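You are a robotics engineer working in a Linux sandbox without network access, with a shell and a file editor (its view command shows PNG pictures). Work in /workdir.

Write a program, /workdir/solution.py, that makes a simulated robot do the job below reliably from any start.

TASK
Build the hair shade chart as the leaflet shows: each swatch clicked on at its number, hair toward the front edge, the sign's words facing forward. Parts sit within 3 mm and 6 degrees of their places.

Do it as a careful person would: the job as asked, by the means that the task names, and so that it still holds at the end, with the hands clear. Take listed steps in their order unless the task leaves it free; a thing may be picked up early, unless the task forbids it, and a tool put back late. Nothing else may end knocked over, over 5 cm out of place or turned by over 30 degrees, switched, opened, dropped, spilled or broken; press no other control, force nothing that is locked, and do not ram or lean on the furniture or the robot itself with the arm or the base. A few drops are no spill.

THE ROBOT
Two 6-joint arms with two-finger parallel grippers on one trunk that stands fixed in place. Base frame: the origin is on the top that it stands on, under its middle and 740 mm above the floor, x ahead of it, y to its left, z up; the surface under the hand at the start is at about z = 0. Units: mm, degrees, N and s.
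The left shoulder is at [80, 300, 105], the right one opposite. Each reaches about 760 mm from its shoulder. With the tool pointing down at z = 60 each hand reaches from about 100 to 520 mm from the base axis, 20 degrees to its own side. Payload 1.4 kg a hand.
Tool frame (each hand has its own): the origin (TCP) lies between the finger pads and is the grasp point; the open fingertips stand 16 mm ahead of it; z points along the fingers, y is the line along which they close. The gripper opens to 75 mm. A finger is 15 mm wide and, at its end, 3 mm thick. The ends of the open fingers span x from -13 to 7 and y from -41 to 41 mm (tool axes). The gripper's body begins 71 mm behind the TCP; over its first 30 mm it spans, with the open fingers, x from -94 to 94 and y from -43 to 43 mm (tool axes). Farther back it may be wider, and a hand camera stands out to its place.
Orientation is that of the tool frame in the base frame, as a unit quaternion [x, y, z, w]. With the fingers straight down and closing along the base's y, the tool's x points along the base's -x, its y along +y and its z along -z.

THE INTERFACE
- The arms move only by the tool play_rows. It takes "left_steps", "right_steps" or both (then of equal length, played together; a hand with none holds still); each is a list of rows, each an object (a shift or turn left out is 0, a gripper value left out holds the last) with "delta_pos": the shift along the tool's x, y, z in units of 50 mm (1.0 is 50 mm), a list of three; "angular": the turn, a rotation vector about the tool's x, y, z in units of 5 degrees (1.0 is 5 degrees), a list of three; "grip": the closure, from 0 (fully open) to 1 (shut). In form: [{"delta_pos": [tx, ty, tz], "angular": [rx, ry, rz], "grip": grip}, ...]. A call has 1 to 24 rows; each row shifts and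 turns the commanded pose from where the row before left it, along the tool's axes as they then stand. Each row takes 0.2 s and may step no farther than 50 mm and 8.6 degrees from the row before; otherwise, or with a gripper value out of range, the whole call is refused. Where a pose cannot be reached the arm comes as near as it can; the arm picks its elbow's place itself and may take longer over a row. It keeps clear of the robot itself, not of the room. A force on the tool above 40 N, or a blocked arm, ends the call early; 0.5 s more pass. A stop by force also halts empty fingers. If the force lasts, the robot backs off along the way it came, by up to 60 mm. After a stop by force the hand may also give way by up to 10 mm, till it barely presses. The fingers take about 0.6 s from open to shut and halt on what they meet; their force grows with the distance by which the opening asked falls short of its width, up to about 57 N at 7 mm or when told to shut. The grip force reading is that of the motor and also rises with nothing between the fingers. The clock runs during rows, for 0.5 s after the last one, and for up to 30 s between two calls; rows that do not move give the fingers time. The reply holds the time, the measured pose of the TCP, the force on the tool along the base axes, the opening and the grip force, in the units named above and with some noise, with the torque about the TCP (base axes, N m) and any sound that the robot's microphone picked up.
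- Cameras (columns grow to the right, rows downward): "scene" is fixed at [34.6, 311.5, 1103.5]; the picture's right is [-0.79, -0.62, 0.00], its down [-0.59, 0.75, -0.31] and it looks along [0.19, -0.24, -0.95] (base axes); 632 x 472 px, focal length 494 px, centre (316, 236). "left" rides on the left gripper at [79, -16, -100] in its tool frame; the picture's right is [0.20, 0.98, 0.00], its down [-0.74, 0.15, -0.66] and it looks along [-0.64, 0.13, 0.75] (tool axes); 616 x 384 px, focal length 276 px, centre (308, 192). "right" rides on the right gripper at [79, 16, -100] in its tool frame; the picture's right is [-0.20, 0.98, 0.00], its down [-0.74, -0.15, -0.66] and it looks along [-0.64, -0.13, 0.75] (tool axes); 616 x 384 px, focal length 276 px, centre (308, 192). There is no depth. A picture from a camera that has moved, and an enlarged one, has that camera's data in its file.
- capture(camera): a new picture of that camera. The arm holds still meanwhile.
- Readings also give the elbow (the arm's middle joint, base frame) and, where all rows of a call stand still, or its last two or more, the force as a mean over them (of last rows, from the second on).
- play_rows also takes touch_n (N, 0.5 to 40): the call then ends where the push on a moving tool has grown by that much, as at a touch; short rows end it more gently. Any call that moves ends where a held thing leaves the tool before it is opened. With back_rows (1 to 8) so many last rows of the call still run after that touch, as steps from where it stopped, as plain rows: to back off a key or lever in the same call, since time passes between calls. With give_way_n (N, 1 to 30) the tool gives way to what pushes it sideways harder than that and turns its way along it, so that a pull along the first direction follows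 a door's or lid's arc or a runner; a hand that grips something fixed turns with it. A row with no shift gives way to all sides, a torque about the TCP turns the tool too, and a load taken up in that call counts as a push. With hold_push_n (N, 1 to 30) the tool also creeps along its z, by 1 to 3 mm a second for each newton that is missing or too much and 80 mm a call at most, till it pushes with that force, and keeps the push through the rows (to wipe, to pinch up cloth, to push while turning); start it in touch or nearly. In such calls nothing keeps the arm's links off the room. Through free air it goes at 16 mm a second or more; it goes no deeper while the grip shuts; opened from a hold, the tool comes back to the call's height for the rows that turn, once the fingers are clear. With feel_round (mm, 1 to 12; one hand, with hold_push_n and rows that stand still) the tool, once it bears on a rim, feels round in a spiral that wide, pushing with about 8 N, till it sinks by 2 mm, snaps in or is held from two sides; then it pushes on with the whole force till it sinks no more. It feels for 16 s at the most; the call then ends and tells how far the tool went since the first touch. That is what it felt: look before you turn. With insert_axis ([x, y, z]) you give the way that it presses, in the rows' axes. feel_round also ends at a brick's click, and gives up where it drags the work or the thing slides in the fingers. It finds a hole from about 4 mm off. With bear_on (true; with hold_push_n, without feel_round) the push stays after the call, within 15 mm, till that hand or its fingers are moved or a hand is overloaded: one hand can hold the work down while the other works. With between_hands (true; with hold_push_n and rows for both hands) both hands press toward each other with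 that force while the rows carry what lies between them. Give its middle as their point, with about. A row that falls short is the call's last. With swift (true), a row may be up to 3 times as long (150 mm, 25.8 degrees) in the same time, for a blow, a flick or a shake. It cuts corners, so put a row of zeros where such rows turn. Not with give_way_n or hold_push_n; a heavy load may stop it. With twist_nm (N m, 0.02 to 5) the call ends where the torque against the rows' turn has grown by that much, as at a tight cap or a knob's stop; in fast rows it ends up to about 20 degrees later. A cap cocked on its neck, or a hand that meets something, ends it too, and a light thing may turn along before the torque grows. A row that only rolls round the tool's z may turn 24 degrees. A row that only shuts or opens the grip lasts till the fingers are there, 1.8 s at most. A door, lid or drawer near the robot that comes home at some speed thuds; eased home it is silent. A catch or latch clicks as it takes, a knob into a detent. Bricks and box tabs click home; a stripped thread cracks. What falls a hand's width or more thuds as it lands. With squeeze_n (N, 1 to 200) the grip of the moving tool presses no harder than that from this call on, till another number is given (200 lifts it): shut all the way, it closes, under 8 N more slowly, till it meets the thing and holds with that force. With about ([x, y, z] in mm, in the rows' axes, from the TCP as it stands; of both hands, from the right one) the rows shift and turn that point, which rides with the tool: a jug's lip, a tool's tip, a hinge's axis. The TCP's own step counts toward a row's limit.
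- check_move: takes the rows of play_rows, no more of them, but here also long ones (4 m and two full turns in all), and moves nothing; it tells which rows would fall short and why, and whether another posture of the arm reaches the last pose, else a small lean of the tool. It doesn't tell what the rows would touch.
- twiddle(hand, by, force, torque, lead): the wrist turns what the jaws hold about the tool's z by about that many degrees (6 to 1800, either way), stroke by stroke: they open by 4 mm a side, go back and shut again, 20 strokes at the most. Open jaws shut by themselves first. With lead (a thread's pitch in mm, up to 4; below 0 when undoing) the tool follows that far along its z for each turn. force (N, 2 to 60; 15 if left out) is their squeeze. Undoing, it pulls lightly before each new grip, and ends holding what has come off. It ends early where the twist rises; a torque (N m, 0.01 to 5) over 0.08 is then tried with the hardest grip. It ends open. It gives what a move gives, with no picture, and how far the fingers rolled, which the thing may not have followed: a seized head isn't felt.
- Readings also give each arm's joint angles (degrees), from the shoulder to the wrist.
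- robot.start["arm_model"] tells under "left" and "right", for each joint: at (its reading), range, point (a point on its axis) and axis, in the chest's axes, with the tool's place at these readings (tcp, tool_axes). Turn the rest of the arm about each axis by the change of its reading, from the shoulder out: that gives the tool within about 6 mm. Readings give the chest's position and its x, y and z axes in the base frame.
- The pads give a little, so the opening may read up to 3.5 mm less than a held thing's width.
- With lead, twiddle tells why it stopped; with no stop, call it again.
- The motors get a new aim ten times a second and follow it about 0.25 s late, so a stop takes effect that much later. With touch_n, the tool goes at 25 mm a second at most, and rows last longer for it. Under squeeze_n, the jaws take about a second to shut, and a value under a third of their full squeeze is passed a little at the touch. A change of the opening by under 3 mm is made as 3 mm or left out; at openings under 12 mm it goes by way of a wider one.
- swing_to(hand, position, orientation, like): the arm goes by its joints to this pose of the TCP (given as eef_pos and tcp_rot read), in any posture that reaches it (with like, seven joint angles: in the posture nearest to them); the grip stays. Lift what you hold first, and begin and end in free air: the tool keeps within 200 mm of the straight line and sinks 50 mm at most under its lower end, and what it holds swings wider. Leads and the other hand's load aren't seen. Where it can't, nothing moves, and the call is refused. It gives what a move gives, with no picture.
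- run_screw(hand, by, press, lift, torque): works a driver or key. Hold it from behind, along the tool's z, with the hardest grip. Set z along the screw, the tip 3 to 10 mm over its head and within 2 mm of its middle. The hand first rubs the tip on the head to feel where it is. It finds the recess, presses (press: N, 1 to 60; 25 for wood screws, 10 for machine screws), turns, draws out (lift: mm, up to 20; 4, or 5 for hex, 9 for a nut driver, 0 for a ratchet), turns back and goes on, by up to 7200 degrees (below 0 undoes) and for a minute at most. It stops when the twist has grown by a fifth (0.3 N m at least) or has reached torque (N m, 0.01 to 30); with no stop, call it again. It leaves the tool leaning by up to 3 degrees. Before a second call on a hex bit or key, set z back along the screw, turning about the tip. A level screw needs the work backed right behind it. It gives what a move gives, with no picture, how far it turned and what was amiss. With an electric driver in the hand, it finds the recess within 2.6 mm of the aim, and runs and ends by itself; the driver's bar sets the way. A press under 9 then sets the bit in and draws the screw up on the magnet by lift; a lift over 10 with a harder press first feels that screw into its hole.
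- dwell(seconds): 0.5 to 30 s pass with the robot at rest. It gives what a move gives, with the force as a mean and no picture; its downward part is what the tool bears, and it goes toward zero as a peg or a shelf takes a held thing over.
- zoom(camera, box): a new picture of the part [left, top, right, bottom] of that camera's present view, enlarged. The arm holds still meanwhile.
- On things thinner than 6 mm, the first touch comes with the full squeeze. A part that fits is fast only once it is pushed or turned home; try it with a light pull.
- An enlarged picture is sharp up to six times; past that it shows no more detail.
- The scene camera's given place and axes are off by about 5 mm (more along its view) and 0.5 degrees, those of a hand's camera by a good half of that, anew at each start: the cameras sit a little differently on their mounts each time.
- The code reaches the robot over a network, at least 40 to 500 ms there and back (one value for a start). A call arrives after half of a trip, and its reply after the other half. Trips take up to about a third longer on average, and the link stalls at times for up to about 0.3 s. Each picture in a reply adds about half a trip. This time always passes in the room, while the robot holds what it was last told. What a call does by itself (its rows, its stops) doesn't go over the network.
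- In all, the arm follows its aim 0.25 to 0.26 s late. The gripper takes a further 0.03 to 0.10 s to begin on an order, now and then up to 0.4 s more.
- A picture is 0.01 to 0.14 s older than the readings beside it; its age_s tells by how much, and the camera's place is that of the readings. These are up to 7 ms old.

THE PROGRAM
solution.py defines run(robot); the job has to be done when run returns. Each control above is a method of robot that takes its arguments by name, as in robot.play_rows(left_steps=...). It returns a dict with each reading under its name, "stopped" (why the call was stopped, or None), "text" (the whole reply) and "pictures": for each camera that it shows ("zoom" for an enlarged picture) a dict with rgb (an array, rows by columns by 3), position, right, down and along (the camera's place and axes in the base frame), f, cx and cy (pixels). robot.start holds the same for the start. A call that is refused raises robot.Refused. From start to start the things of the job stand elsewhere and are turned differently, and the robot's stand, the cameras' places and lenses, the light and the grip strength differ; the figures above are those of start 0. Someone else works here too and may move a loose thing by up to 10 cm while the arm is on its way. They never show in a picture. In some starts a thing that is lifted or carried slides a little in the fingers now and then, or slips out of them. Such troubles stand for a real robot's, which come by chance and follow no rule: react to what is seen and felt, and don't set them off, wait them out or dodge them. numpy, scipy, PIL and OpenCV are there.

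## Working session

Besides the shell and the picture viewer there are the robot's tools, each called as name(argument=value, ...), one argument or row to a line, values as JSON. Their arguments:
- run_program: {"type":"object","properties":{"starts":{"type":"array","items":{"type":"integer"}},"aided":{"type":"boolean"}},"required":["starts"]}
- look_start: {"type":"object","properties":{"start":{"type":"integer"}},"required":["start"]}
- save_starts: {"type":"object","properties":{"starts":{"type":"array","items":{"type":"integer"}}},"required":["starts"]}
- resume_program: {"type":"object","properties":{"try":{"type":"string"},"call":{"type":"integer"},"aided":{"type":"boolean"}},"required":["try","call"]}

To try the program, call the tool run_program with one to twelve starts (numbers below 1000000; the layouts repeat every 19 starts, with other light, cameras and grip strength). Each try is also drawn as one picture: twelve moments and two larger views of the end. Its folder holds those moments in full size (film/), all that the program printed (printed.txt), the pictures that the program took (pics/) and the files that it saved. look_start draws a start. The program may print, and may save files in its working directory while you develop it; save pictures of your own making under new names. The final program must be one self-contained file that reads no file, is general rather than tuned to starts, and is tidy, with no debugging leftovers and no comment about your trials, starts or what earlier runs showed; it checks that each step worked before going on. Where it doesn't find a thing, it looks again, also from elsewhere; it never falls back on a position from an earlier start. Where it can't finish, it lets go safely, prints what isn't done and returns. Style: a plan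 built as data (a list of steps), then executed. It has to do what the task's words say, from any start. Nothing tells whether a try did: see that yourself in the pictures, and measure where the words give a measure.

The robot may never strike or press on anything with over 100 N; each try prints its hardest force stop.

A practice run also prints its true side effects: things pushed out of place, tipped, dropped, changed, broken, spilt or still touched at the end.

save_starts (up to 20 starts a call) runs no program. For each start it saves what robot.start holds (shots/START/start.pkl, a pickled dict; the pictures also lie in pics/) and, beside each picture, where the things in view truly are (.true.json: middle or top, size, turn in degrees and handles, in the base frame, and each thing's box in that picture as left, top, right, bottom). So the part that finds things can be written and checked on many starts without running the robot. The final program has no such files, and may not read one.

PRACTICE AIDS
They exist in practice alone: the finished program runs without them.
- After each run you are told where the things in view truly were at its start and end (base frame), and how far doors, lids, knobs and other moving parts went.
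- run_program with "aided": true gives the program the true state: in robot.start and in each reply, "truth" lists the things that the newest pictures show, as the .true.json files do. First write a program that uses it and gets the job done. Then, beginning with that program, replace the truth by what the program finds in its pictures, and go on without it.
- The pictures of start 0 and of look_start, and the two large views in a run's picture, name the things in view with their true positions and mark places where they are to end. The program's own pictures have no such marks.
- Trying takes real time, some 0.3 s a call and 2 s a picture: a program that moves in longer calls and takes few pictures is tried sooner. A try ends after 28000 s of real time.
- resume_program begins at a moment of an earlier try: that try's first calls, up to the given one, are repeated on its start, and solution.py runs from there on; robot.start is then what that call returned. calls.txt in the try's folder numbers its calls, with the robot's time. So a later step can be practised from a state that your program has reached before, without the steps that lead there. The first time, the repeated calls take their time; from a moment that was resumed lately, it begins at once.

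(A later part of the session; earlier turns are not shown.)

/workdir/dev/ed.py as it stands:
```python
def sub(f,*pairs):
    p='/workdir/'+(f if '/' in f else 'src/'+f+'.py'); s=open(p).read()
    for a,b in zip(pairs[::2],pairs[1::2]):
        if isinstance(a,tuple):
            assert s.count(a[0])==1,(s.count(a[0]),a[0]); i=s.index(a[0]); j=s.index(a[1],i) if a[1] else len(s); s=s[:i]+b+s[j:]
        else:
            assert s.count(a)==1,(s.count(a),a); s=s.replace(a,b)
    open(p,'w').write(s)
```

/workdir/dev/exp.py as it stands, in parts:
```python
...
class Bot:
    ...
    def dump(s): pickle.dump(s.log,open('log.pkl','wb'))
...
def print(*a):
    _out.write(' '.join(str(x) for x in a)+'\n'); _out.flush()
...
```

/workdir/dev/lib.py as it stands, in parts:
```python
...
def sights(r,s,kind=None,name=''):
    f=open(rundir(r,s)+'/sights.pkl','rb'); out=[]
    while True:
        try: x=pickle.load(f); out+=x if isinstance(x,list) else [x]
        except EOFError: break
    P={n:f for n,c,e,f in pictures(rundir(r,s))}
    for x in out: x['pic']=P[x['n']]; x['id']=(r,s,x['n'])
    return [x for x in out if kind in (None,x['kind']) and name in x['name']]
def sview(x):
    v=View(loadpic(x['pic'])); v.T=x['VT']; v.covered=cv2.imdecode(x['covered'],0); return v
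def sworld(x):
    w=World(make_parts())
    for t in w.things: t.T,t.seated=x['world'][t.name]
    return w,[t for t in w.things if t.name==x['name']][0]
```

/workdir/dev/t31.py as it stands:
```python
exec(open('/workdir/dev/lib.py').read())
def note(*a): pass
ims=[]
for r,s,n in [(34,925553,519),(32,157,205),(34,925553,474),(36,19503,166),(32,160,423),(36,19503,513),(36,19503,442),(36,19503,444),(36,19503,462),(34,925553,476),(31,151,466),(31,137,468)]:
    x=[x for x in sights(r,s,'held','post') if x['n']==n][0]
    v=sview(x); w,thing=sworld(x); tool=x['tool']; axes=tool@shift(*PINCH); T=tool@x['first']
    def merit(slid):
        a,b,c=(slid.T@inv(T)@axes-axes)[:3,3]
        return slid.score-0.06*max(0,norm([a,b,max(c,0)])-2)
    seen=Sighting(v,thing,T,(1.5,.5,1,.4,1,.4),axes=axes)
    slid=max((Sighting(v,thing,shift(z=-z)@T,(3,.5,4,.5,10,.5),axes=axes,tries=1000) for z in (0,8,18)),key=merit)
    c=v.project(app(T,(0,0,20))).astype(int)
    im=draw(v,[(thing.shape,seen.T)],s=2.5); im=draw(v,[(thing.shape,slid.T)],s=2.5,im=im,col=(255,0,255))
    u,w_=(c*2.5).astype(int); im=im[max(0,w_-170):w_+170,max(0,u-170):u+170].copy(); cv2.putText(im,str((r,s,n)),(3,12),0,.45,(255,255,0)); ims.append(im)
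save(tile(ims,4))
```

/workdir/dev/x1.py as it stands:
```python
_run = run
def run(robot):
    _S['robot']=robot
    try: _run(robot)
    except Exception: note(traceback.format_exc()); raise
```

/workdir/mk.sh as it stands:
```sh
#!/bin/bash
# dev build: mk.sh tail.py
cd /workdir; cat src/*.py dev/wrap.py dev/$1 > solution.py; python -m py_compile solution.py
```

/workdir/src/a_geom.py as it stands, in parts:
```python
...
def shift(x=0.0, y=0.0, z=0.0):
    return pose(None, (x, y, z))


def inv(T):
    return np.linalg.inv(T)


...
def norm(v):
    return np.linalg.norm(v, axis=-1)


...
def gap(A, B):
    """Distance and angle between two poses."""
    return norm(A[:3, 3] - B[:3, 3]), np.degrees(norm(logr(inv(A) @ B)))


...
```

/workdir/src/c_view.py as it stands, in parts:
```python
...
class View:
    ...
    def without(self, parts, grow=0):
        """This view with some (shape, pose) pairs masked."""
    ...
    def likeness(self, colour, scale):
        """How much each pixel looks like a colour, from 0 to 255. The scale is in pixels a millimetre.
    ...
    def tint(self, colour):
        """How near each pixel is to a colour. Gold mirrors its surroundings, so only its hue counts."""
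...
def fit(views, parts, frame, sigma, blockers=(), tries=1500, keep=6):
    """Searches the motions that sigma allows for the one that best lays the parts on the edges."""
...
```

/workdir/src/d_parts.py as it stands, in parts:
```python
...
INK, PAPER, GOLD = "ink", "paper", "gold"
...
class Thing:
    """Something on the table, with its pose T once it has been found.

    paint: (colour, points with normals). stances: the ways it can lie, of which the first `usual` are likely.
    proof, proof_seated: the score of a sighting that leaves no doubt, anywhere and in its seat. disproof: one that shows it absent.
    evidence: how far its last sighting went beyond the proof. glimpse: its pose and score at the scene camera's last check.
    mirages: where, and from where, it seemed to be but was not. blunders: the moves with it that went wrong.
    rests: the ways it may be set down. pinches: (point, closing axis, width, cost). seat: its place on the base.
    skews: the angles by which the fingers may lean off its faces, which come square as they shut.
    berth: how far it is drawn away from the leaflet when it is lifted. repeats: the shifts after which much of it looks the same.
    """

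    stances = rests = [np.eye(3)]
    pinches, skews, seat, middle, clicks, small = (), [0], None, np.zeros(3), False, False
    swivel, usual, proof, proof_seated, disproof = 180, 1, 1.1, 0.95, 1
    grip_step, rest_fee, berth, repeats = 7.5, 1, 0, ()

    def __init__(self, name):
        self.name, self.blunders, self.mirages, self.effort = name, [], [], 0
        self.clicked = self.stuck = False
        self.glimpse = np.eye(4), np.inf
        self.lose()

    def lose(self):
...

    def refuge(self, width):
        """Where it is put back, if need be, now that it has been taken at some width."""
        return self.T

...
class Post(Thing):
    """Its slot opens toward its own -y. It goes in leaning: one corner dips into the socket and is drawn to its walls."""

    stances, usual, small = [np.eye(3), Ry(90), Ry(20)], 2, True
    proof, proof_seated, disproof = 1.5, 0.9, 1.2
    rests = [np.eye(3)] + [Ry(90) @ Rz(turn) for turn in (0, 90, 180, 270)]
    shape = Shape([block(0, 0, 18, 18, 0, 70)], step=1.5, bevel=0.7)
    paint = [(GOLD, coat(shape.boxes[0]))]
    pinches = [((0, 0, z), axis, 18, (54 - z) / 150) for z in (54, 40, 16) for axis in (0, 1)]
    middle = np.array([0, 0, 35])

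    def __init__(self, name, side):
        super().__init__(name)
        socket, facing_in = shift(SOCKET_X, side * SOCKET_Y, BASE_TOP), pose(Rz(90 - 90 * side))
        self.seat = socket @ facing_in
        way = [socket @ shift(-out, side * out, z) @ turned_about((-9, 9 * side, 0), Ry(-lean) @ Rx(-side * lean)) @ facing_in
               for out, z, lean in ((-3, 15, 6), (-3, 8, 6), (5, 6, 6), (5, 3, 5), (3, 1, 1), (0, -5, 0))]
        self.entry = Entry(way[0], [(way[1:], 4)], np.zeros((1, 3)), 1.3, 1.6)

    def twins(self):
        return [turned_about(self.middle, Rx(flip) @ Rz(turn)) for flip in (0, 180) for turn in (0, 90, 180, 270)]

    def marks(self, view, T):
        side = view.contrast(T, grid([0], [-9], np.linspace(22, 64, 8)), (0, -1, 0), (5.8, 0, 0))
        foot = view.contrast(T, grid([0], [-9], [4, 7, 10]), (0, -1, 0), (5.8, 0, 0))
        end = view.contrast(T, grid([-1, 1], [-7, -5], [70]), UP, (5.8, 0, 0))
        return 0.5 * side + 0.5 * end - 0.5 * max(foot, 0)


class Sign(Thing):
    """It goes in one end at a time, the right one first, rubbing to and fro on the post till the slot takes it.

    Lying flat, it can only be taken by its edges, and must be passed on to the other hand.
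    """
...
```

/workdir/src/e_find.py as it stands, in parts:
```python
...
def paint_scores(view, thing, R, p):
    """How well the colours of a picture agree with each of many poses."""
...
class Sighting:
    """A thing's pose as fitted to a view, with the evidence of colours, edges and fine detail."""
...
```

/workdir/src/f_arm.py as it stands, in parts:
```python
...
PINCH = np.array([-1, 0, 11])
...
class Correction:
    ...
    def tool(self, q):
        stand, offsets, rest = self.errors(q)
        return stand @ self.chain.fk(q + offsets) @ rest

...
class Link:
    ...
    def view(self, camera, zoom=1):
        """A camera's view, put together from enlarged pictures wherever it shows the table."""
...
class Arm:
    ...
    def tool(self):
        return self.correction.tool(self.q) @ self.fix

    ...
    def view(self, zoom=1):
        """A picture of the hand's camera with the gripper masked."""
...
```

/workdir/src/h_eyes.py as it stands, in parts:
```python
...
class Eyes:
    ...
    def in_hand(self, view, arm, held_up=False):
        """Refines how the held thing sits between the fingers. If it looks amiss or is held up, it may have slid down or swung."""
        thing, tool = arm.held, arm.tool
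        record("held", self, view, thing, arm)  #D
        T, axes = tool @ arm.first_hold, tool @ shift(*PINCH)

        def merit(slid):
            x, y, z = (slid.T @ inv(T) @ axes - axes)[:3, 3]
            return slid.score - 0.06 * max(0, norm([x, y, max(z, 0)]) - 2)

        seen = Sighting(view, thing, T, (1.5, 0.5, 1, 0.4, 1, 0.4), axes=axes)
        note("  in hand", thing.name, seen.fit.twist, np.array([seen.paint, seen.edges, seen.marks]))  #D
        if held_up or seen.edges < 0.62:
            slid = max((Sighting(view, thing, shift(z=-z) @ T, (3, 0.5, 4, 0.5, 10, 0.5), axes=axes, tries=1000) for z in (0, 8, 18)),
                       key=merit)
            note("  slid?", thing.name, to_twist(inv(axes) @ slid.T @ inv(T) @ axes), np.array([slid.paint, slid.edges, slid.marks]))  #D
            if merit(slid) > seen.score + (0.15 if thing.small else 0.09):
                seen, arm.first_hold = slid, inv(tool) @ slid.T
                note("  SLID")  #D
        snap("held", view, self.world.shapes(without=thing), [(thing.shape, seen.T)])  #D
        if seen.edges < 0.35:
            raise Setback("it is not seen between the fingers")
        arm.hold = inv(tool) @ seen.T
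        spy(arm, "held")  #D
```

View /workdir/v/a.png

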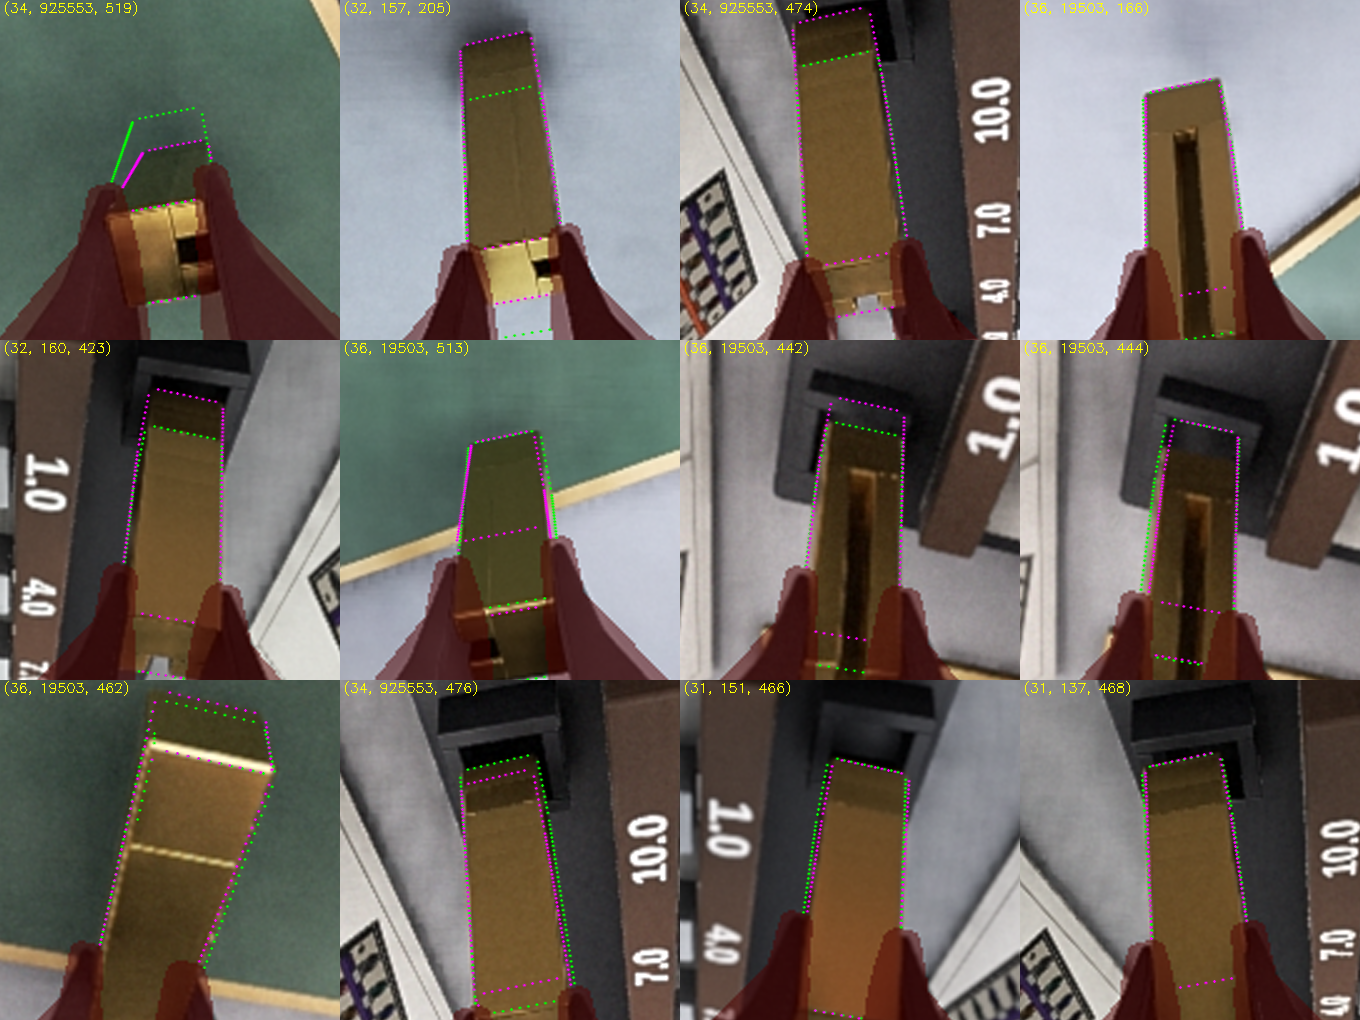

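```bash
cd /workdir && cat > dev/t30.py <<'EOF'
exec(open('/workdir/dev/lib.py').read())
def note(*a): pass
rows=[]
for d in sorted(glob.glob('/workdir/runs/0[23]*_*')):
    r,s=int(d.split('/')[-1][:3]),int(d.split('start')[-1])
    try: X=[x for x in sights(r,s,'held','post') if x.get('first') is not None]
    except Exception as e: continue
    for x in X:
        v=sview(x); w,thing=sworld(x); tool=x['tool']; axes=tool@shift(*PINCH)
        for up in (0,12):
            T=shift(z=up)@tool@x['first']
            def merit(slid):
                a,b,c=(slid.T@inv(T)@axes-axes)[:3,3]
                return slid.score-0.06*max(0,norm([a,b,max(c,0)])-2)
            seen=Sighting(v,thing,T,(1.5,.5,1,.4,1,.4),axes=axes)
            C=[Sighting(v,thing,shift(z=-z)@T,(3,.5,4,.5,10,.5),axes=axes,tries=1000) for z in (0,8,18)]
            G=v.likeness(GOLD,v.f/norm(T[:3,3]-v.T[:3,3]))/255
            def sil(T): return (v.without([(thing.shape,T)]).covered>0)&(v.covered==0)
            def own(A,B): return paint_scores(v.without([(thing.shape,B)]),thing,A[None,:3,:3],A[None,:3,3])[0]
            M0=sil(seen.T); cs=[]
            for slid in C:
                M1=sil(slid.T)
                cs.append(dict(e1=slid.edges,p1=slid.paint,m1=slid.marks,gain=merit(slid)-seen.score,pen=slid.score-merit(slid),d=(slid.T-T)[:3,3],n1=slid.fit.count,sil=((G-.4)[M1].sum()-(G-.4)[M0].sum())/M0.sum(),own=own(slid.T,seen.T)-own(seen.T,slid.T),turn=gap(slid.T,T)[1]))
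            rows.append(dict(id=x['id'],up=up,e0=seen.edges,p0=seen.paint,m0=seen.marks,d0=(seen.T-T)[:3,3],n0=seen.fit.count,grip=inv(x['first'])[:3,2],cs=cs,**max(cs,key=lambda c:c['gain'])))
pickle.dump(rows,open('/tmp/slid.pkl','wb')); print(len(rows))
EOF
time python dev/t30.py
cat > /tmp/a.py <<'EOF'
import pickle,numpy as np
np.set_printoptions(precision=1,suppress=True,linewidth=200)
R=pickle.load(open('/tmp/slid.pkl','rb'))
r0=[r for r in R if r['up']==0]
for key in 'gain','sil':
  print(key)
  for r in sorted(r0,key=lambda r:-r[key])[:30 if key=='gain' else 16]: print(r['id'],*['%s %.2f'%(k,r[k]) for k in('gain','sil','own','e0','e1','p0','p1','m0','m1')],r['d'],r['grip'])
r1=[r for r in R if r['up']]
for ok in True,False:
  rr=[r for r in r1 if (abs(r['d'][2]+12)<4)==ok]
  for k in 'gain','sil','own': print(ok,len(rr),k,np.percentile([r[k]*100 for r in rr],[5,10,25,50,75,90]))
EOF
python /tmp/a.py
```

```text
766
gain
(34, 925553, 519) gain 0.60 sil 0.10 own 0.04 e0 0.23 e1 0.83 p0 0.36 p1 0.41 m0 0.17 m1 0.17 [ 8.1 -3.2 -4. ] [ 0.3  0.  -1. ]
(32, 157, 205) gain 0.52 sil 0.16 own 0.10 e0 0.67 e1 0.92 p0 0.50 p1 0.73 m0 0.00 m1 0.17 [  2.1  -1.1 -22.3] [-0.3  0.  -1. ]
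(25, 105, 87) gain 0.44 sil 0.13 own 0.10 e0 0.40 e1 0.70 p0 0.22 p1 0.46 m0 0.35 m1 0.17 [  1.6   1.5 -20.6] [ 0.9 -0.  -0.5]
(34, 925553, 474) gain 0.37 sil 0.11 own 0.07 e0 0.51 e1 0.60 p0 0.53 p1 0.63 m0 0.00 m1 0.35 [  2.    0.2 -17.5] [-0.  -0.4 -0.9]
(36, 19503, 166) gain 0.36 sil -0.03 own 0.00 e0 0.84 e1 0.87 p0 0.50 p1 0.59 m0 0.20 m1 0.70 [ 4.9  4.2 -7.6] [ 0.   0.3 -1. ]
(32, 166, 520) gain 0.32 sil -0.04 own -0.00 e0 0.84 e1 0.76 p0 0.44 p1 0.58 m0 0.20 m1 0.70 [ 5.9  5.5 -7.7] [ 0.   0.1 -1. ]
(23, 105, 475) gain 0.32 sil -0.02 own -0.00 e0 0.75 e1 0.75 p0 0.56 p1 0.63 m0 0.20 m1 0.70 [ 3.5  4.  -7.7] [-0.   0.3 -1. ]
(32, 160, 423) gain 0.31 sil 0.10 own 0.07 e0 0.66 e1 0.67 p0 0.51 p1 0.64 m0 0.00 m1 0.35 [  1.   -1.8 -11.5] [ 0.  -0.3 -1. ]
(31, 143, 238) gain 0.30 sil -0.05 own 0.00 e0 0.86 e1 0.82 p0 0.49 p1 0.57 m0 0.20 m1 0.70 [  5.2   4.4 -10.1] [-0.   0.1 -1. ]
(33, 777518, 421) gain 0.30 sil -0.04 own 0.00 e0 0.82 e1 0.76 p0 0.51 p1 0.61 m0 0.20 m1 0.70 [ 2.3  4.1 -5.7] [ 0.   0.1 -1. ]
(36, 19503, 513) gain 0.29 sil -0.11 own -0.01 e0 0.71 e1 0.69 p0 0.48 p1 0.84 m0 0.00 m1 0.00 [ -4.5  -9.5 -24.3] [-0. -0. -1.]
(33, 861643, 523) gain 0.29 sil -0.05 own -0.00 e0 0.76 e1 0.70 p0 0.53 p1 0.63 m0 0.20 m1 0.70 [ 1.2  8.5 -9.2] [ 0.   0.3 -1. ]
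(35, 383411, 402) gain 0.27 sil -0.02 own 0.00 e0 0.86 e1 0.82 p0 0.49 p1 0.55 m0 0.20 m1 0.70 [ 3.5  1.7 -7.3] [-0.   0.1 -1. ]
(32, 160, 440) gain 0.27 sil 0.10 own 0.06 e0 0.79 e1 0.76 p0 0.51 p1 0.63 m0 0.00 m1 0.35 [  1.   -2.1 -11.6] [ 0.  -0.3 -1. ]
(32, 160, 425) gain 0.25 sil 0.10 own 0.07 e0 0.80 e1 0.75 p0 0.51 p1 0.64 m0 0.00 m1 0.35 [  1.3  -2.  -11.8] [ 0.  -0.3 -1. ]
(36, 428279, 407) gain 0.21 sil -0.03 own 0.00 e0 0.88 e1 0.72 p0 0.50 p1 0.62 m0 0.20 m1 0.70 [-0.4  5.2 -7.2] [-0.   0.3 -1. ]
(36, 19503, 442) gain 0.20 sil -0.07 own -0.02 e0 0.59 e1 0.61 p0 0.48 p1 0.47 m0 0.32 m1 0.70 [ 0.5 -1.  -9.8] [-0.   0.3 -1. ]
(24, 102, 50) gain 0.20 sil -0.04 own 0.00 e0 0.59 e1 0.79 p0 0.48 p1 0.62 m0 0.09 m1 0.00 [  0.   10.3 -12.1] [-0.3  0.  -1. ]
(31, 143, 411) gain 0.20 sil -0.03 own -0.00 e0 0.84 e1 0.72 p0 0.54 p1 0.63 m0 0.23 m1 0.70 [-2.7  2.7 -5.2] [-0.   0.3 -1. ]
(36, 19503, 444) gain 0.18 sil -0.04 own 0.01 e0 0.56 e1 0.65 p0 0.45 p1 0.75 m0 0.50 m1 0.70 [ -0.7  11.7 -21.9] [-0.   0.3 -1. ]
(32, 160, 451) gain 0.17 sil 0.05 own 0.01 e0 0.69 e1 0.61 p0 0.51 p1 0.59 m0 0.00 m1 0.35 [ 0.3 -6.9 -9. ] [ 0.  -0.3 -1. ]
(31, 440044, 462) gain 0.16 sil -0.06 own -0.01 e0 0.86 e1 0.78 p0 0.47 p1 0.53 m0 0.33 m1 0.70 [ 0.6  2.1 -7.8] [ 0.   0.1 -1. ]
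(36, 19503, 462) gain 0.16 sil -0.01 own 0.01 e0 0.59 e1 0.72 p0 0.71 p1 0.76 m0 0.00 m1 -0.00 [-1.5 -1.8 -5.5] [1.  0.  0.1]
(31, 440044, 460) gain 0.16 sil -0.11 own -0.01 e0 0.83 e1 0.71 p0 0.48 p1 0.50 m0 0.20 m1 0.70 [  1.1  -0.5 -12.8] [ 0.   0.1 -1. ]
(22, 92, 491) gain 0.16 sil -0.00 own -0.03 e0 0.74 e1 0.83 p0 0.62 p1 0.69 m0 0.00 m1 0.00 [ 3.5 -1.9 -3.4] [ 0.8  0.  -0.6]
(34, 925553, 476) gain 0.15 sil -0.01 own -0.08 e0 0.58 e1 0.65 p0 0.63 p1 0.87 m0 0.12 m1 0.00 [ 2.2  8.8 -5.3] [ 0.  -0.4 -0.9]
(35, 383411, 222) gain 0.15 sil -0.05 own 0.00 e0 0.73 e1 0.78 p0 0.49 p1 0.59 m0 0.70 m1 0.70 [  5.3  -2.7 -10.8] [-0.   0.1 -1. ]
(31, 137, 485) gain 0.15 sil -0.00 own -0.00 e0 0.73 e1 0.78 p0 0.55 p1 0.62 m0 0.32 m1 0.35 [-0.6 -4.5 -1.8] [ 0.  -0.4 -0.9]
(23, 105, 502) gain 0.15 sil -0.01 own -0.01 e0 0.63 e1 0.82 p0 0.70 p1 0.71 m0 0.00 m1 0.00 [-2.4 -2.  -4. ] [1. 0. 0.]
(32, 160, 459) gain 0.14 sil 0.05 own 0.00 e0 0.68 e1 0.58 p0 0.51 p1 0.58 m0 0.00 m1 0.35 [ 0.2 -6.5 -8.6] [ 0.  -0.3 -1. ]
sil
(32, 157, 205) gain 0.52 sil 0.16 own 0.10 e0 0.67 e1 0.92 p0 0.50 p1 0.73 m0 0.00 m1 0.17 [  2.1  -1.1 -22.3] [-0.3  0.  -1. ]
(25, 105, 87) gain 0.44 sil 0.13 own 0.10 e0 0.40 e1 0.70 p0 0.22 p1 0.46 m0 0.35 m1 0.17 [  1.6   1.5 -20.6] [ 0.9 -0.  -0.5]
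(34, 925553, 474) gain 0.37 sil 0.11 own 0.07 e0 0.51 e1 0.60 p0 0.53 p1 0.63 m0 0.00 m1 0.35 [  2.    0.2 -17.5] [-0.  -0.4 -0.9]
(34, 925553, 519) gain 0.60 sil 0.10 own 0.04 e0 0.23 e1 0.83 p0 0.36 p1 0.41 m0 0.17 m1 0.17 [ 8.1 -3.2 -4. ] [ 0.3  0.  -1. ]
(32, 160, 423) gain 0.31 sil 0.10 own 0.07 e0 0.66 e1 0.67 p0 0.51 p1 0.64 m0 0.00 m1 0.35 [  1.   -1.8 -11.5] [ 0.  -0.3 -1. ]
(32, 160, 440) gain 0.27 sil 0.10 own 0.06 e0 0.79 e1 0.76 p0 0.51 p1 0.63 m0 0.00 m1 0.35 [  1.   -2.1 -11.6] [ 0.  -0.3 -1. ]
(32, 160, 425) gain 0.25 sil 0.10 own 0.07 e0 0.80 e1 0.75 p0 0.51 p1 0.64 m0 0.00 m1 0.35 [  1.3  -2.  -11.8] [ 0.  -0.3 -1. ]
(32, 160, 470) gain 0.14 sil 0.05 own 0.01 e0 0.68 e1 0.59 p0 0.51 p1 0.58 m0 0.00 m1 0.33 [ 0.2 -5.3 -8.9] [ 0.  -0.3 -1. ]
(32, 160, 451) gain 0.17 sil 0.05 own 0.01 e0 0.69 e1 0.61 p0 0.51 p1 0.59 m0 0.00 m1 0.35 [ 0.3 -6.9 -9. ] [ 0.  -0.3 -1. ]
(32, 160, 459) gain 0.14 sil 0.05 own 0.00 e0 0.68 e1 0.58 p0 0.51 p1 0.58 m0 0.00 m1 0.35 [ 0.2 -6.5 -8.6] [ 0.  -0.3 -1. ]
(32, 160, 478) gain 0.05 sil 0.04 own 0.02 e0 0.68 e1 0.63 p0 0.51 p1 0.62 m0 0.00 m1 0.00 [-0.3 -3.5 -7.2] [ 0.  -0.3 -1. ]
(32, 160, 486) gain 0.04 sil 0.04 own 0.01 e0 0.66 e1 0.60 p0 0.52 p1 0.61 m0 0.00 m1 0.00 [-0.1 -3.5 -7.2] [ 0.  -0.3 -1. ]
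(32, 160, 462) gain 0.06 sil 0.03 own -0.01 e0 0.68 e1 0.62 p0 0.51 p1 0.53 m0 0.00 m1 0.18 [-0.3 -1.5 -9.9] [ 0.  -0.3 -1. ]
(34, 926039, 429) gain 0.11 sil 0.02 own -0.02 e0 0.49 e1 0.63 p0 0.65 p1 0.70 m0 0.35 m1 0.35 [ 1.4 -3.1  6.6] [0.  1.  0.1]
(29, 124, 461) gain 0.09 sil 0.02 own 0.01 e0 0.66 e1 0.84 p0 0.52 p1 0.54 m0 0.17 m1 0.17 [ 6.  -0.9 -0.9] [-0.3  0.  -1. ]
(34, 555628, 427) gain 0.12 sil 0.02 own 0.00 e0 0.69 e1 0.78 p0 0.45 p1 0.45 m0 0.00 m1 0.09 [ 4.9 -0.1  0.8] [-0.3  0.  -1. ]
True 308 gain [ 3.5  7.3 15.8 26.5 35.2 55.1]
True 308 sil [ 1.4  2.9  5.6  9.9 12.  13.4]
True 308 own [-0.4  0.3  2.9  6.9  8.9  9.9]
False 75 gain [-1.6  0.1  5.7 14.6 32.5 46.1]
False 75 sil [-0.7 -0.2  0.7  2.6  5.4 13.7]
False 75 own [-0.2 -0.   0.   1.2  5.5  7.7]
real	2m31.151s
user	2m30.577s
sys	0m0.307s
```

```bash
cd /workdir && cat > /tmp/a.py <<'EOF'
import pickle,numpy as np
np.set_printoptions(precision=1,suppress=True,linewidth=200)
R=pickle.load(open('/tmp/slid.pkl','rb'))
for a,k in ((1,3),(1,4),(.6,3),(1,6)):
    print('a,k',a,k)
    for r in R:
        for c in r['cs']: c['g']=a*(c['e1']-r['e0'])+k*c['sil']-c['pen']
        r['b']=max(r['cs'],key=lambda c:c['g'])
    r0=[r for r in R if r['up']==0]
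    print(' '.join('%d/%d:%.2f%s'%(r['id'][1],r['id'][2],r['b']['g'],r['b']['d'].round().astype(int)) for r in sorted(r0,key=lambda r:-r['b']['g'])[:20]))
    r1=[r for r in R if r['up']]
    for th in .15,.2: print('  th',th,len(r1),'acc',sum(r['b']['g']>th for r in r1),'good',sum(r['b']['g']>th and abs(r['b']['d'][2]+12)<4 and np.hypot(*r['b']['d'][:2])<4 for r in r1))
EOF
python /tmp/a.py; awk '$1>=420 && $1<=495' runs/032_start160/out.txt | grep -v "look\|settle" | cut -c1-160
```

```text
a,k 1 3
925553/519:0.84[ 8 -3 -4] 157/205:0.68[  2  -1 -22] 105/87:0.67[  2   2 -21] 925553/474:0.41[  2   0 -17] 160/423:0.30[  1  -2 -11] 160/440:0.26[  1  -2 -12] 160/425:0.24[  1  -2 -12] 151/526:0.14[ 3 -8 -5] 926039/429:0.13[ 1 -3  7] 777518/449:0.13[ 1  7 -4] 555628/427:0.12[5 0 1] 102/447:0.12[-1  1 -4] 124/461:0.11[ 6 -1 -1] 151/528:0.10[ 3 -9 -5] 160/478:0.09[ 0 -3 -7] 105/502:0.09[-2 -2 -4] 220022/400:0.09[ 0 -1  2] 19503/462:0.09[-1 -2 -5] 926039/440:0.08[-1  1 -4] 137/481:0.08[-1 -5 -1]
  th 0.15 383 acc 332 good 297
  th 0.2 383 acc 303 good 271
a,k 1 4
925553/519:0.94[ 8 -3 -4] 157/205:0.84[  2  -1 -22] 105/87:0.80[  2   2 -21] 925553/474:0.52[  2   0 -17] 160/423:0.40[  1  -2 -11] 160/440:0.35[  1  -2 -12] 160/425:0.33[  1  -2 -12] 926039/429:0.15[ 1 -3  7] 151/526:0.15[ 3 -8 -5] 160/478:0.13[ 0 -3 -7] 555628/427:0.13[5 0 1] 124/461:0.13[ 6 -1 -1] 777518/449:0.13[ 1  7 -4] 160/451:0.12[ 0 -7 -9] 102/447:0.12[-1  1 -4] 160/486:0.11[ 0 -3 -6] 151/528:0.10[ 3 -9 -5] 160/470:0.10[ 0 -5 -9] 160/462:0.09[  0  -8 -12] 160/459:0.09[ 0 -6 -9]
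  th 0.15 383 acc 348 good 310
  th 0.2 383 acc 322 good 289
a,k 0.6 3
925553/519:0.60[ 8 -3 -4] 157/205:0.59[  2  -1 -22] 105/87:0.55[  2   2 -21] 925553/474:0.37[  2   0 -17] 160/423:0.30[  1  -2 -11] 160/440:0.27[  1  -2 -12] 160/425:0.26[  1  -2 -12] 160/478:0.10[ 0 -3 -7] 160/451:0.10[ 0 -7 -9] 160/486:0.09[ 0 -3 -6] 160/470:0.09[ 0 -5 -9] 160/462:0.09[  0  -8 -12] 151/526:0.08[ 3 -8 -5] 160/459:0.08[ 0 -6 -9] 555628/427:0.08[5 0 1] 926039/429:0.08[ 1 -3  7] 777518/449:0.07[ 1  7 -4] 102/447:0.07[-1  1 -4] 926039/440:0.05[-1  1 -4] 220022/400:0.05[ 0 -1  2]
  th 0.15 383 acc 318 good 287
  th 0.2 383 acc 290 good 263
a,k 1 6
157/205:1.16[  2  -1 -22] 925553/519:1.13[ 8 -3 -4] 105/87:1.06[  2   2 -21] 925553/474:0.73[  2   0 -17] 160/423:0.59[  1  -2 -11] 160/440:0.55[  1  -2 -12] 160/425:0.52[  1  -2 -12] 160/478:0.22[ 0 -3 -7] 160/451:0.21[ 0 -7 -9] 160/470:0.20[ 0 -5 -9] 926039/429:0.20[ 1 -3  7] 160/462:0.20[  0  -8 -12] 160/486:0.19[ 0 -3 -6] 160/459:0.18[ 0 -6 -9] 555628/427:0.16[5 0 1] 124/461:0.16[ 6 -1 -1] 151/526:0.16[ 3 -8 -5] 777518/449:0.13[ 1  7 -4] 102/447:0.12[-1  1 -4] 151/528:0.11[ 3 -9 -5]
  th 0.15 383 acc 361 good 323
  th 0.2 383 acc 350 good 313
420 954   width 17.5
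423 960   in hand left post [-1.33 0.1 -0.07 -0.08 -1.01 0.03] [0.51 0.66 0. ]
425 964   in hand left post [-1.37 0.11 -0.03 -0.06 -1.04 0.01] [0.51 0.8 0. ]
425 964   aim [[-2.05 -1.6 8.23]]
428 971   aim [[-2.33 -0.93 7.8 ]]
431 977   aim [[-2.35 -0.46 7.8 ]]
434 983   aim [[-1.46 -0.06 7.58]]
438 994   DOWN [[ 1.72 -3.12 23.04]] [ 0. 0.4 11.8]
440 998   in hand left post [-1.46 0.08 -0.11 0.02 -1.17 0.03] [0.51 0.79 0. ]
440 998   aim [[-2.21 0.09 7.89]]
443 1005   aim [[-1.83 0.62 7.84]]
446 1010   aim [[-3.13 1.99 -1.57]]
447 1013   aim [[-3.3 1.69 -1.7 ]]
449 1021   DOWN [[ 1.87 -2.73 11.58]] [ 0.5 -0.3 5.3]
451 1025   in hand left post [-1.38 -0.3 -0.22 0.35 -0.85 0.04] [0.51 0.69 0. ]
451 1025   aim [[-4.13 1.32 -3.22]]
452 1029   aim [[-4.3 1.19 -2.8 ]]
454 1032   aim [[-4.88 1.57 -0.4 ]]
455 1035   aim [[-4.2 1.59 -2.69]]
457 1043   DOWN [[ 0.74 -2.8 11.03]] [-2.4 0.4 5.6]
459 1047   in hand left post [-1.26 -0.38 -0.3 0.38 -0.66 0.07] [0.51 0.68 0. ]
459 1047   aim [[-0.98 1.07 -3.08]]
460 1054   DOWN [[ 0.94 -3.27 11.25]] [-2.7 1.5 3.9]
462 1058   in hand left post [-1.15 -0.41 -0.3 0.35 -0.55 0.08] [0.51 0.68 0. ]
462 1058   aim [[-2.6 -0.37 -1.67]]
464 1062   aim [[-3.1 -0.93 -1.86]]
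465 1065   aim [[-2.79 -0.74 -3.08]]
466 1067   aim [[-2.69 -0.49 -2.91]]
468 1076   DOWN [[ 1.26 -2. 11.01]] [-1.8 0.7 3.9]
470 1080   in hand left post [-1.11 -0.41 -0.25 0.32 -0.37 0.06] [0.51 0.68 0. ]
470 1080   aim [[-2.45 2.46 -2.54]]
471 1083   aim [[-2.58 1.89 -2.11]]
472 1086   aim [[-2.31 2.38 0.54]]
473 1088   aim [[-2.31 2.39 -0.98]]
476 1097   DOWN [[ 0.63 -3.43 10.65]] [-3.2 -0.3 5.6]
478 1101   in hand left post [-1.04 -0.39 -0.24 0.33 -0.18 0.04] [0.51 0.68 0. ]
478 1101   aim [[-5.58 1.17 -2.21]]
479 1105   aim [[-5.2 1.83 -2.73]]
480 1107   aim [[-4.95 2.16 -2.36]]
481 1110   aim [[-5.31 1.45 -2.9 ]]
484 1120   DOWN [[ 1.36 -2.24 10.79]] [-1.9 0.5 6.8]
486 1124   in hand left post [-1.07 -0.37 -0.29 0.31 -0.21 0.04] [0.52 0.66 0. ]
486 1124   aim [[ 0.45 0.53 -2.34]]
487 1130   DOWN [[ 0.71 -3.03 10.88]] [-0.1 0. 5.4]
487 1130 SETBACK it does not go in
```

```bash
cd /workdir && cat > /tmp/e.py <<'EOF'
exec(open('/workdir/dev/ed.py').read())
sub('d_parts',
'''    def refuge(self, width):
        """Where it is put back''','''    def held_score(self, view, seen):
        """How well a sighting of it between the fingers agrees with the view."""
        return seen.score

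    def refuge(self, width):
        """Where it is put back''',
'''        return 0.5 * side + 0.5 * end - 0.5 * max(foot, 0)
''','''        return 0.5 * side + 0.5 * end - 0.5 * max(foot, 0)

    def held_score(self, view, seen):
        """Its long edges look the same however far it has slid, so its outline must also take in the gold and nothing else."""
        gold = view.tint(GOLD)[view.without([(self.shape, seen.T)]).covered > view.covered]
        return 0.65 * seen.edges + 75 * (gold - 0.4).sum() / view.f ** 2
''',
'    proof, proof_seated, disproof = 1.5, 0.9, 1.2\n','    proof, proof_seated, disproof, proof_held = 1.5, 0.9, 1.2, 1\n',
'    swivel, usual, proof, proof_seated, disproof = 180, 1, 1.1, 0.95, 1\n','    swivel, usual, proof, proof_seated, disproof, proof_held = 180, 1, 1.1, 0.95, 1, 0.62\n',
'''    evidence: how far its last''','''    proof_held: the share of matching edges which shows that it has not slid in the fingers.
    evidence: how far its last''')
sub('h_eyes',
'            return slid.score - 0.06','            return thing.held_score(view, slid) - 0.06',
'if held_up or seen.edges < 0.62:','if held_up or seen.edges < thing.proof_held:',
'if merit(slid) > seen.score + (0.15','if merit(slid) > thing.held_score(view, seen) + (0.15')
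EOF
python /tmp/e.py
cat > dev/t30.py <<'EOF'
exec(open('/workdir/dev/lib.py').read())
def note(*a): pass
rows=[]
for d in sorted(glob.glob('/workdir/runs/0[23]*_*')):
    r,s=int(d.split('/')[-1][:3]),int(d.split('start')[-1])
    try: X=[x for x in sights(r,s,'held','post') if x.get('first') is not None]
    except Exception as e: continue
    for x in X:
        v=sview(x); w,thing=sworld(x); tool=x['tool']; axes=tool@shift(*PINCH)
        for up in (0,12):
            T=shift(z=up)@tool@x['first']
            def merit(slid):
                a,b,c=(slid.T@inv(T)@axes-axes)[:3,3]
                return thing.held_score(v,slid)-0.06*max(0,norm([a,b,max(c,0)])-2)
            seen=Sighting(v,thing,T,(1.5,.5,1,.4,1,.4),axes=axes)
            slid=max([Sighting(v,thing,shift(z=-z)@T,(3,.5,4,.5,10,.5),axes=axes,tries=1000) for z in (0,8,18)],key=merit)
            rows.append(dict(id=x['id'],up=up,g=merit(slid)-thing.held_score(v,seen),d=(slid.T-T)[:3,3],e=slid.edges))
r0=[r for r in rows if r['up']==0]
print(' '.join('%d/%d:%.2f%s'%(r['id'][1],r['id'][2],r['g'],r['d'].round().astype(int)) for r in sorted(r0,key=lambda r:-r['g'])[:24]))
r1=[r for r in rows if r['up']]
for th in .15,.2: print('  th',th,len(r1),'acc',sum(r['g']>th for r in r1),'good',sum(r['g']>th and abs(r['d'][2]+12)<4 and np.hypot(*r['d'][:2])<4 for r in r1))
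print([(r['id'],r['d'].round()) for r in r1 if r['g']>.15 and (abs(r['d'][2]+12)>6 or np.hypot(*r['d'][:2])>6)])
EOF
time python dev/t30.py
```

```text
157/205:0.71[  2  -1 -22] 925553/519:0.54[ 8 -3 -4] 925553/474:0.53[  2   0 -17] 105/87:0.47[  2   2 -21] 160/423:0.37[  1  -2 -11] 160/425:0.32[  1  -2 -12] 160/440:0.32[  1  -2 -12] 926039/429:0.20[ 1 -3  7] 160/478:0.14[ 0 -3 -7] 160/451:0.13[ 0 -7 -9] 160/470:0.13[ 0 -5 -9] 160/462:0.12[  0  -8 -12] 160/486:0.12[ 0 -3 -7] 151/526:0.12[ 3 -8 -5] 160/459:0.11[ 0 -6 -9] 555628/427:0.09[5 0 1] 777518/449:0.09[ 1  7 -4] 102/447:0.08[-1  1 -4] 124/461:0.08[ 6 -1 -1] 137/477:0.07[ 1  3 -7] 319963/555:0.06[0 1 1] 995931/473:0.06[ 2 -1 -1] 220022/400:0.06[ 0 -1  2] 926039/440:0.06[-1  1 -4]
  th 0.15 383 acc 335 good 302
  th 0.2 383 acc 308 good 278
[((23, 101, 540), array([  3.,  10., -20.])), ((24, 102, 78), array([ -4.,  -6., -13.])), ((24, 105, 100), array([  1.,   7., -17.])), ((25, 105, 87), array([  2.,   2., -20.])), ((31, 137, 468), array([  2.,  10., -19.])), ((31, 151, 485), array([  1., -10., -21.])), ((31, 151, 526), array([  3.,  -8., -17.])), ((31, 151, 528), array([  3.,  -9., -17.])), ((32, 154, 400), array([  2., -10., -12.])), ((32, 157, 205), array([  2.,  -1., -19.])), ((32, 160, 423), array([  1.,  -2., -24.])), ((32, 160, 425), array([  1.,  -2., -24.])), ((32, 160, 440), array([  1.,  -2., -24.])), ((32, 160, 451), array([ -0.,  -5., -18.])), ((32, 160, 462), array([ -0.,  -2., -22.])), ((32, 160, 470), array([ -0.,  -1., -21.])), ((32, 160, 478), array([ -0.,  -3., -19.])), ((32, 160, 486), array([ -0.,  -3., -19.])), ((34, 925553, 474), array([  3.,   7., -23.])), ((34, 925553, 476), array([  2.,   8., -14.])), ((34, 925553, 519), array([ 6., -1., -7.])), ((34, 925553, 531), array([  2.,  10., -20.])),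 ((35, 383411, 454), array([  1.,   6., -19.])), ((36, 19503, 442), array([  0.,  -7., -12.]))]
real	2m42.640s
user	2m40.514s
sys	0m0.764s
```

```bash
cd /workdir && sed -i 's/^for r,s,n in .*/for r,s,n in [(34,926039,429),(31,151,526),(34,555628,427),(33,777518,449)]:/; s/return slid.score-/return thing.held_score(v,slid)-/' dev/t31.py && python dev/t31.py; awk '$1>=420 && $1<=445' runs/034_start926039/out.txt | grep -v "look\|settle" | cut -c1-160
```

```text
422 879   lying left post [ 3.65 -0.73 -4.56 4.67 -2.2 0.04] [0.9 0.88 0.35]
422 879   hunt left post [ 490.07 -295.58 2.24] -85 88 [0.9 0.91 0.35 0.23]
422 879 == CHECKPOINT left post real 1405 cpu 124 rss 606
422 879  move right 3.74 False  [ 344.08 -374.47 15. ] 10 90 grip [0. 0.99 0.13] [ 0. 0. 40.]
424 897   lying left post [ 1.06 -0.37 -0.76 -0.98 -0.16 -0.26] [0.85 0.9 0.35]
426 902   width 17.5
429 909   in hand left post [-0.45 -0.51 -0.68 0.06 -0.77 -0.1 ] [0.65 0.49 0.35]
429 909   slid? left post [ 2.66 -0.42 -1.75 -0.44 7.43 -0.53] [0.7 0.63 0.35]
432 914 == CHECKPOINT left post real 1469 cpu 139 rss 606
432 914  move right 2.29 False  [ 230. -136. 5.9] 0 0 grip [ 0. 0.87 -0.5 ] [ 0. 0. 54.]
435 924   lying left post [ 0.81 -5.99 -0.03 -0.36 0.53 1.31] [0.93 0.73 0.32]
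435 924   hunt left post [ 344.93 -378.61 15. ] 101 90 [0.89 0.71 0.32 0.26]
437 930   width 17.3
440 937   in hand left post [-1.15 -0.33 0.68 0.06 -0.17 -0.06] [0.68 0.81 0.67]
443 942 == CHECKPOINT left post real 1513 cpu 144 rss 606
443 942  move left 0.09 True  [465.78 157.5 16. ] -4 0 grip [ 0. -0.26 -0.97] [ 0. 0. 54.]
```

View /workdir/v/a.png

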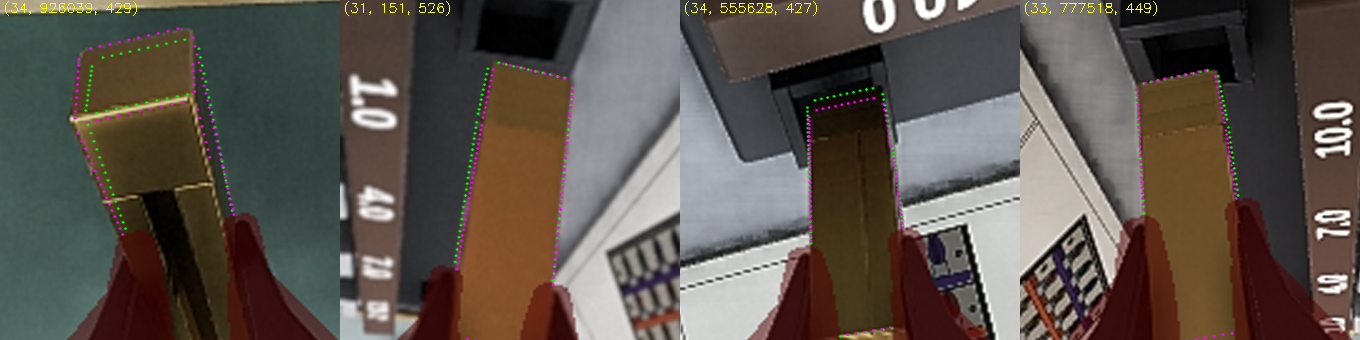

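```bash
cd /workdir && ./mk.sh x1.py && cp -r src keep/src_037
```

```text
(no output)
```

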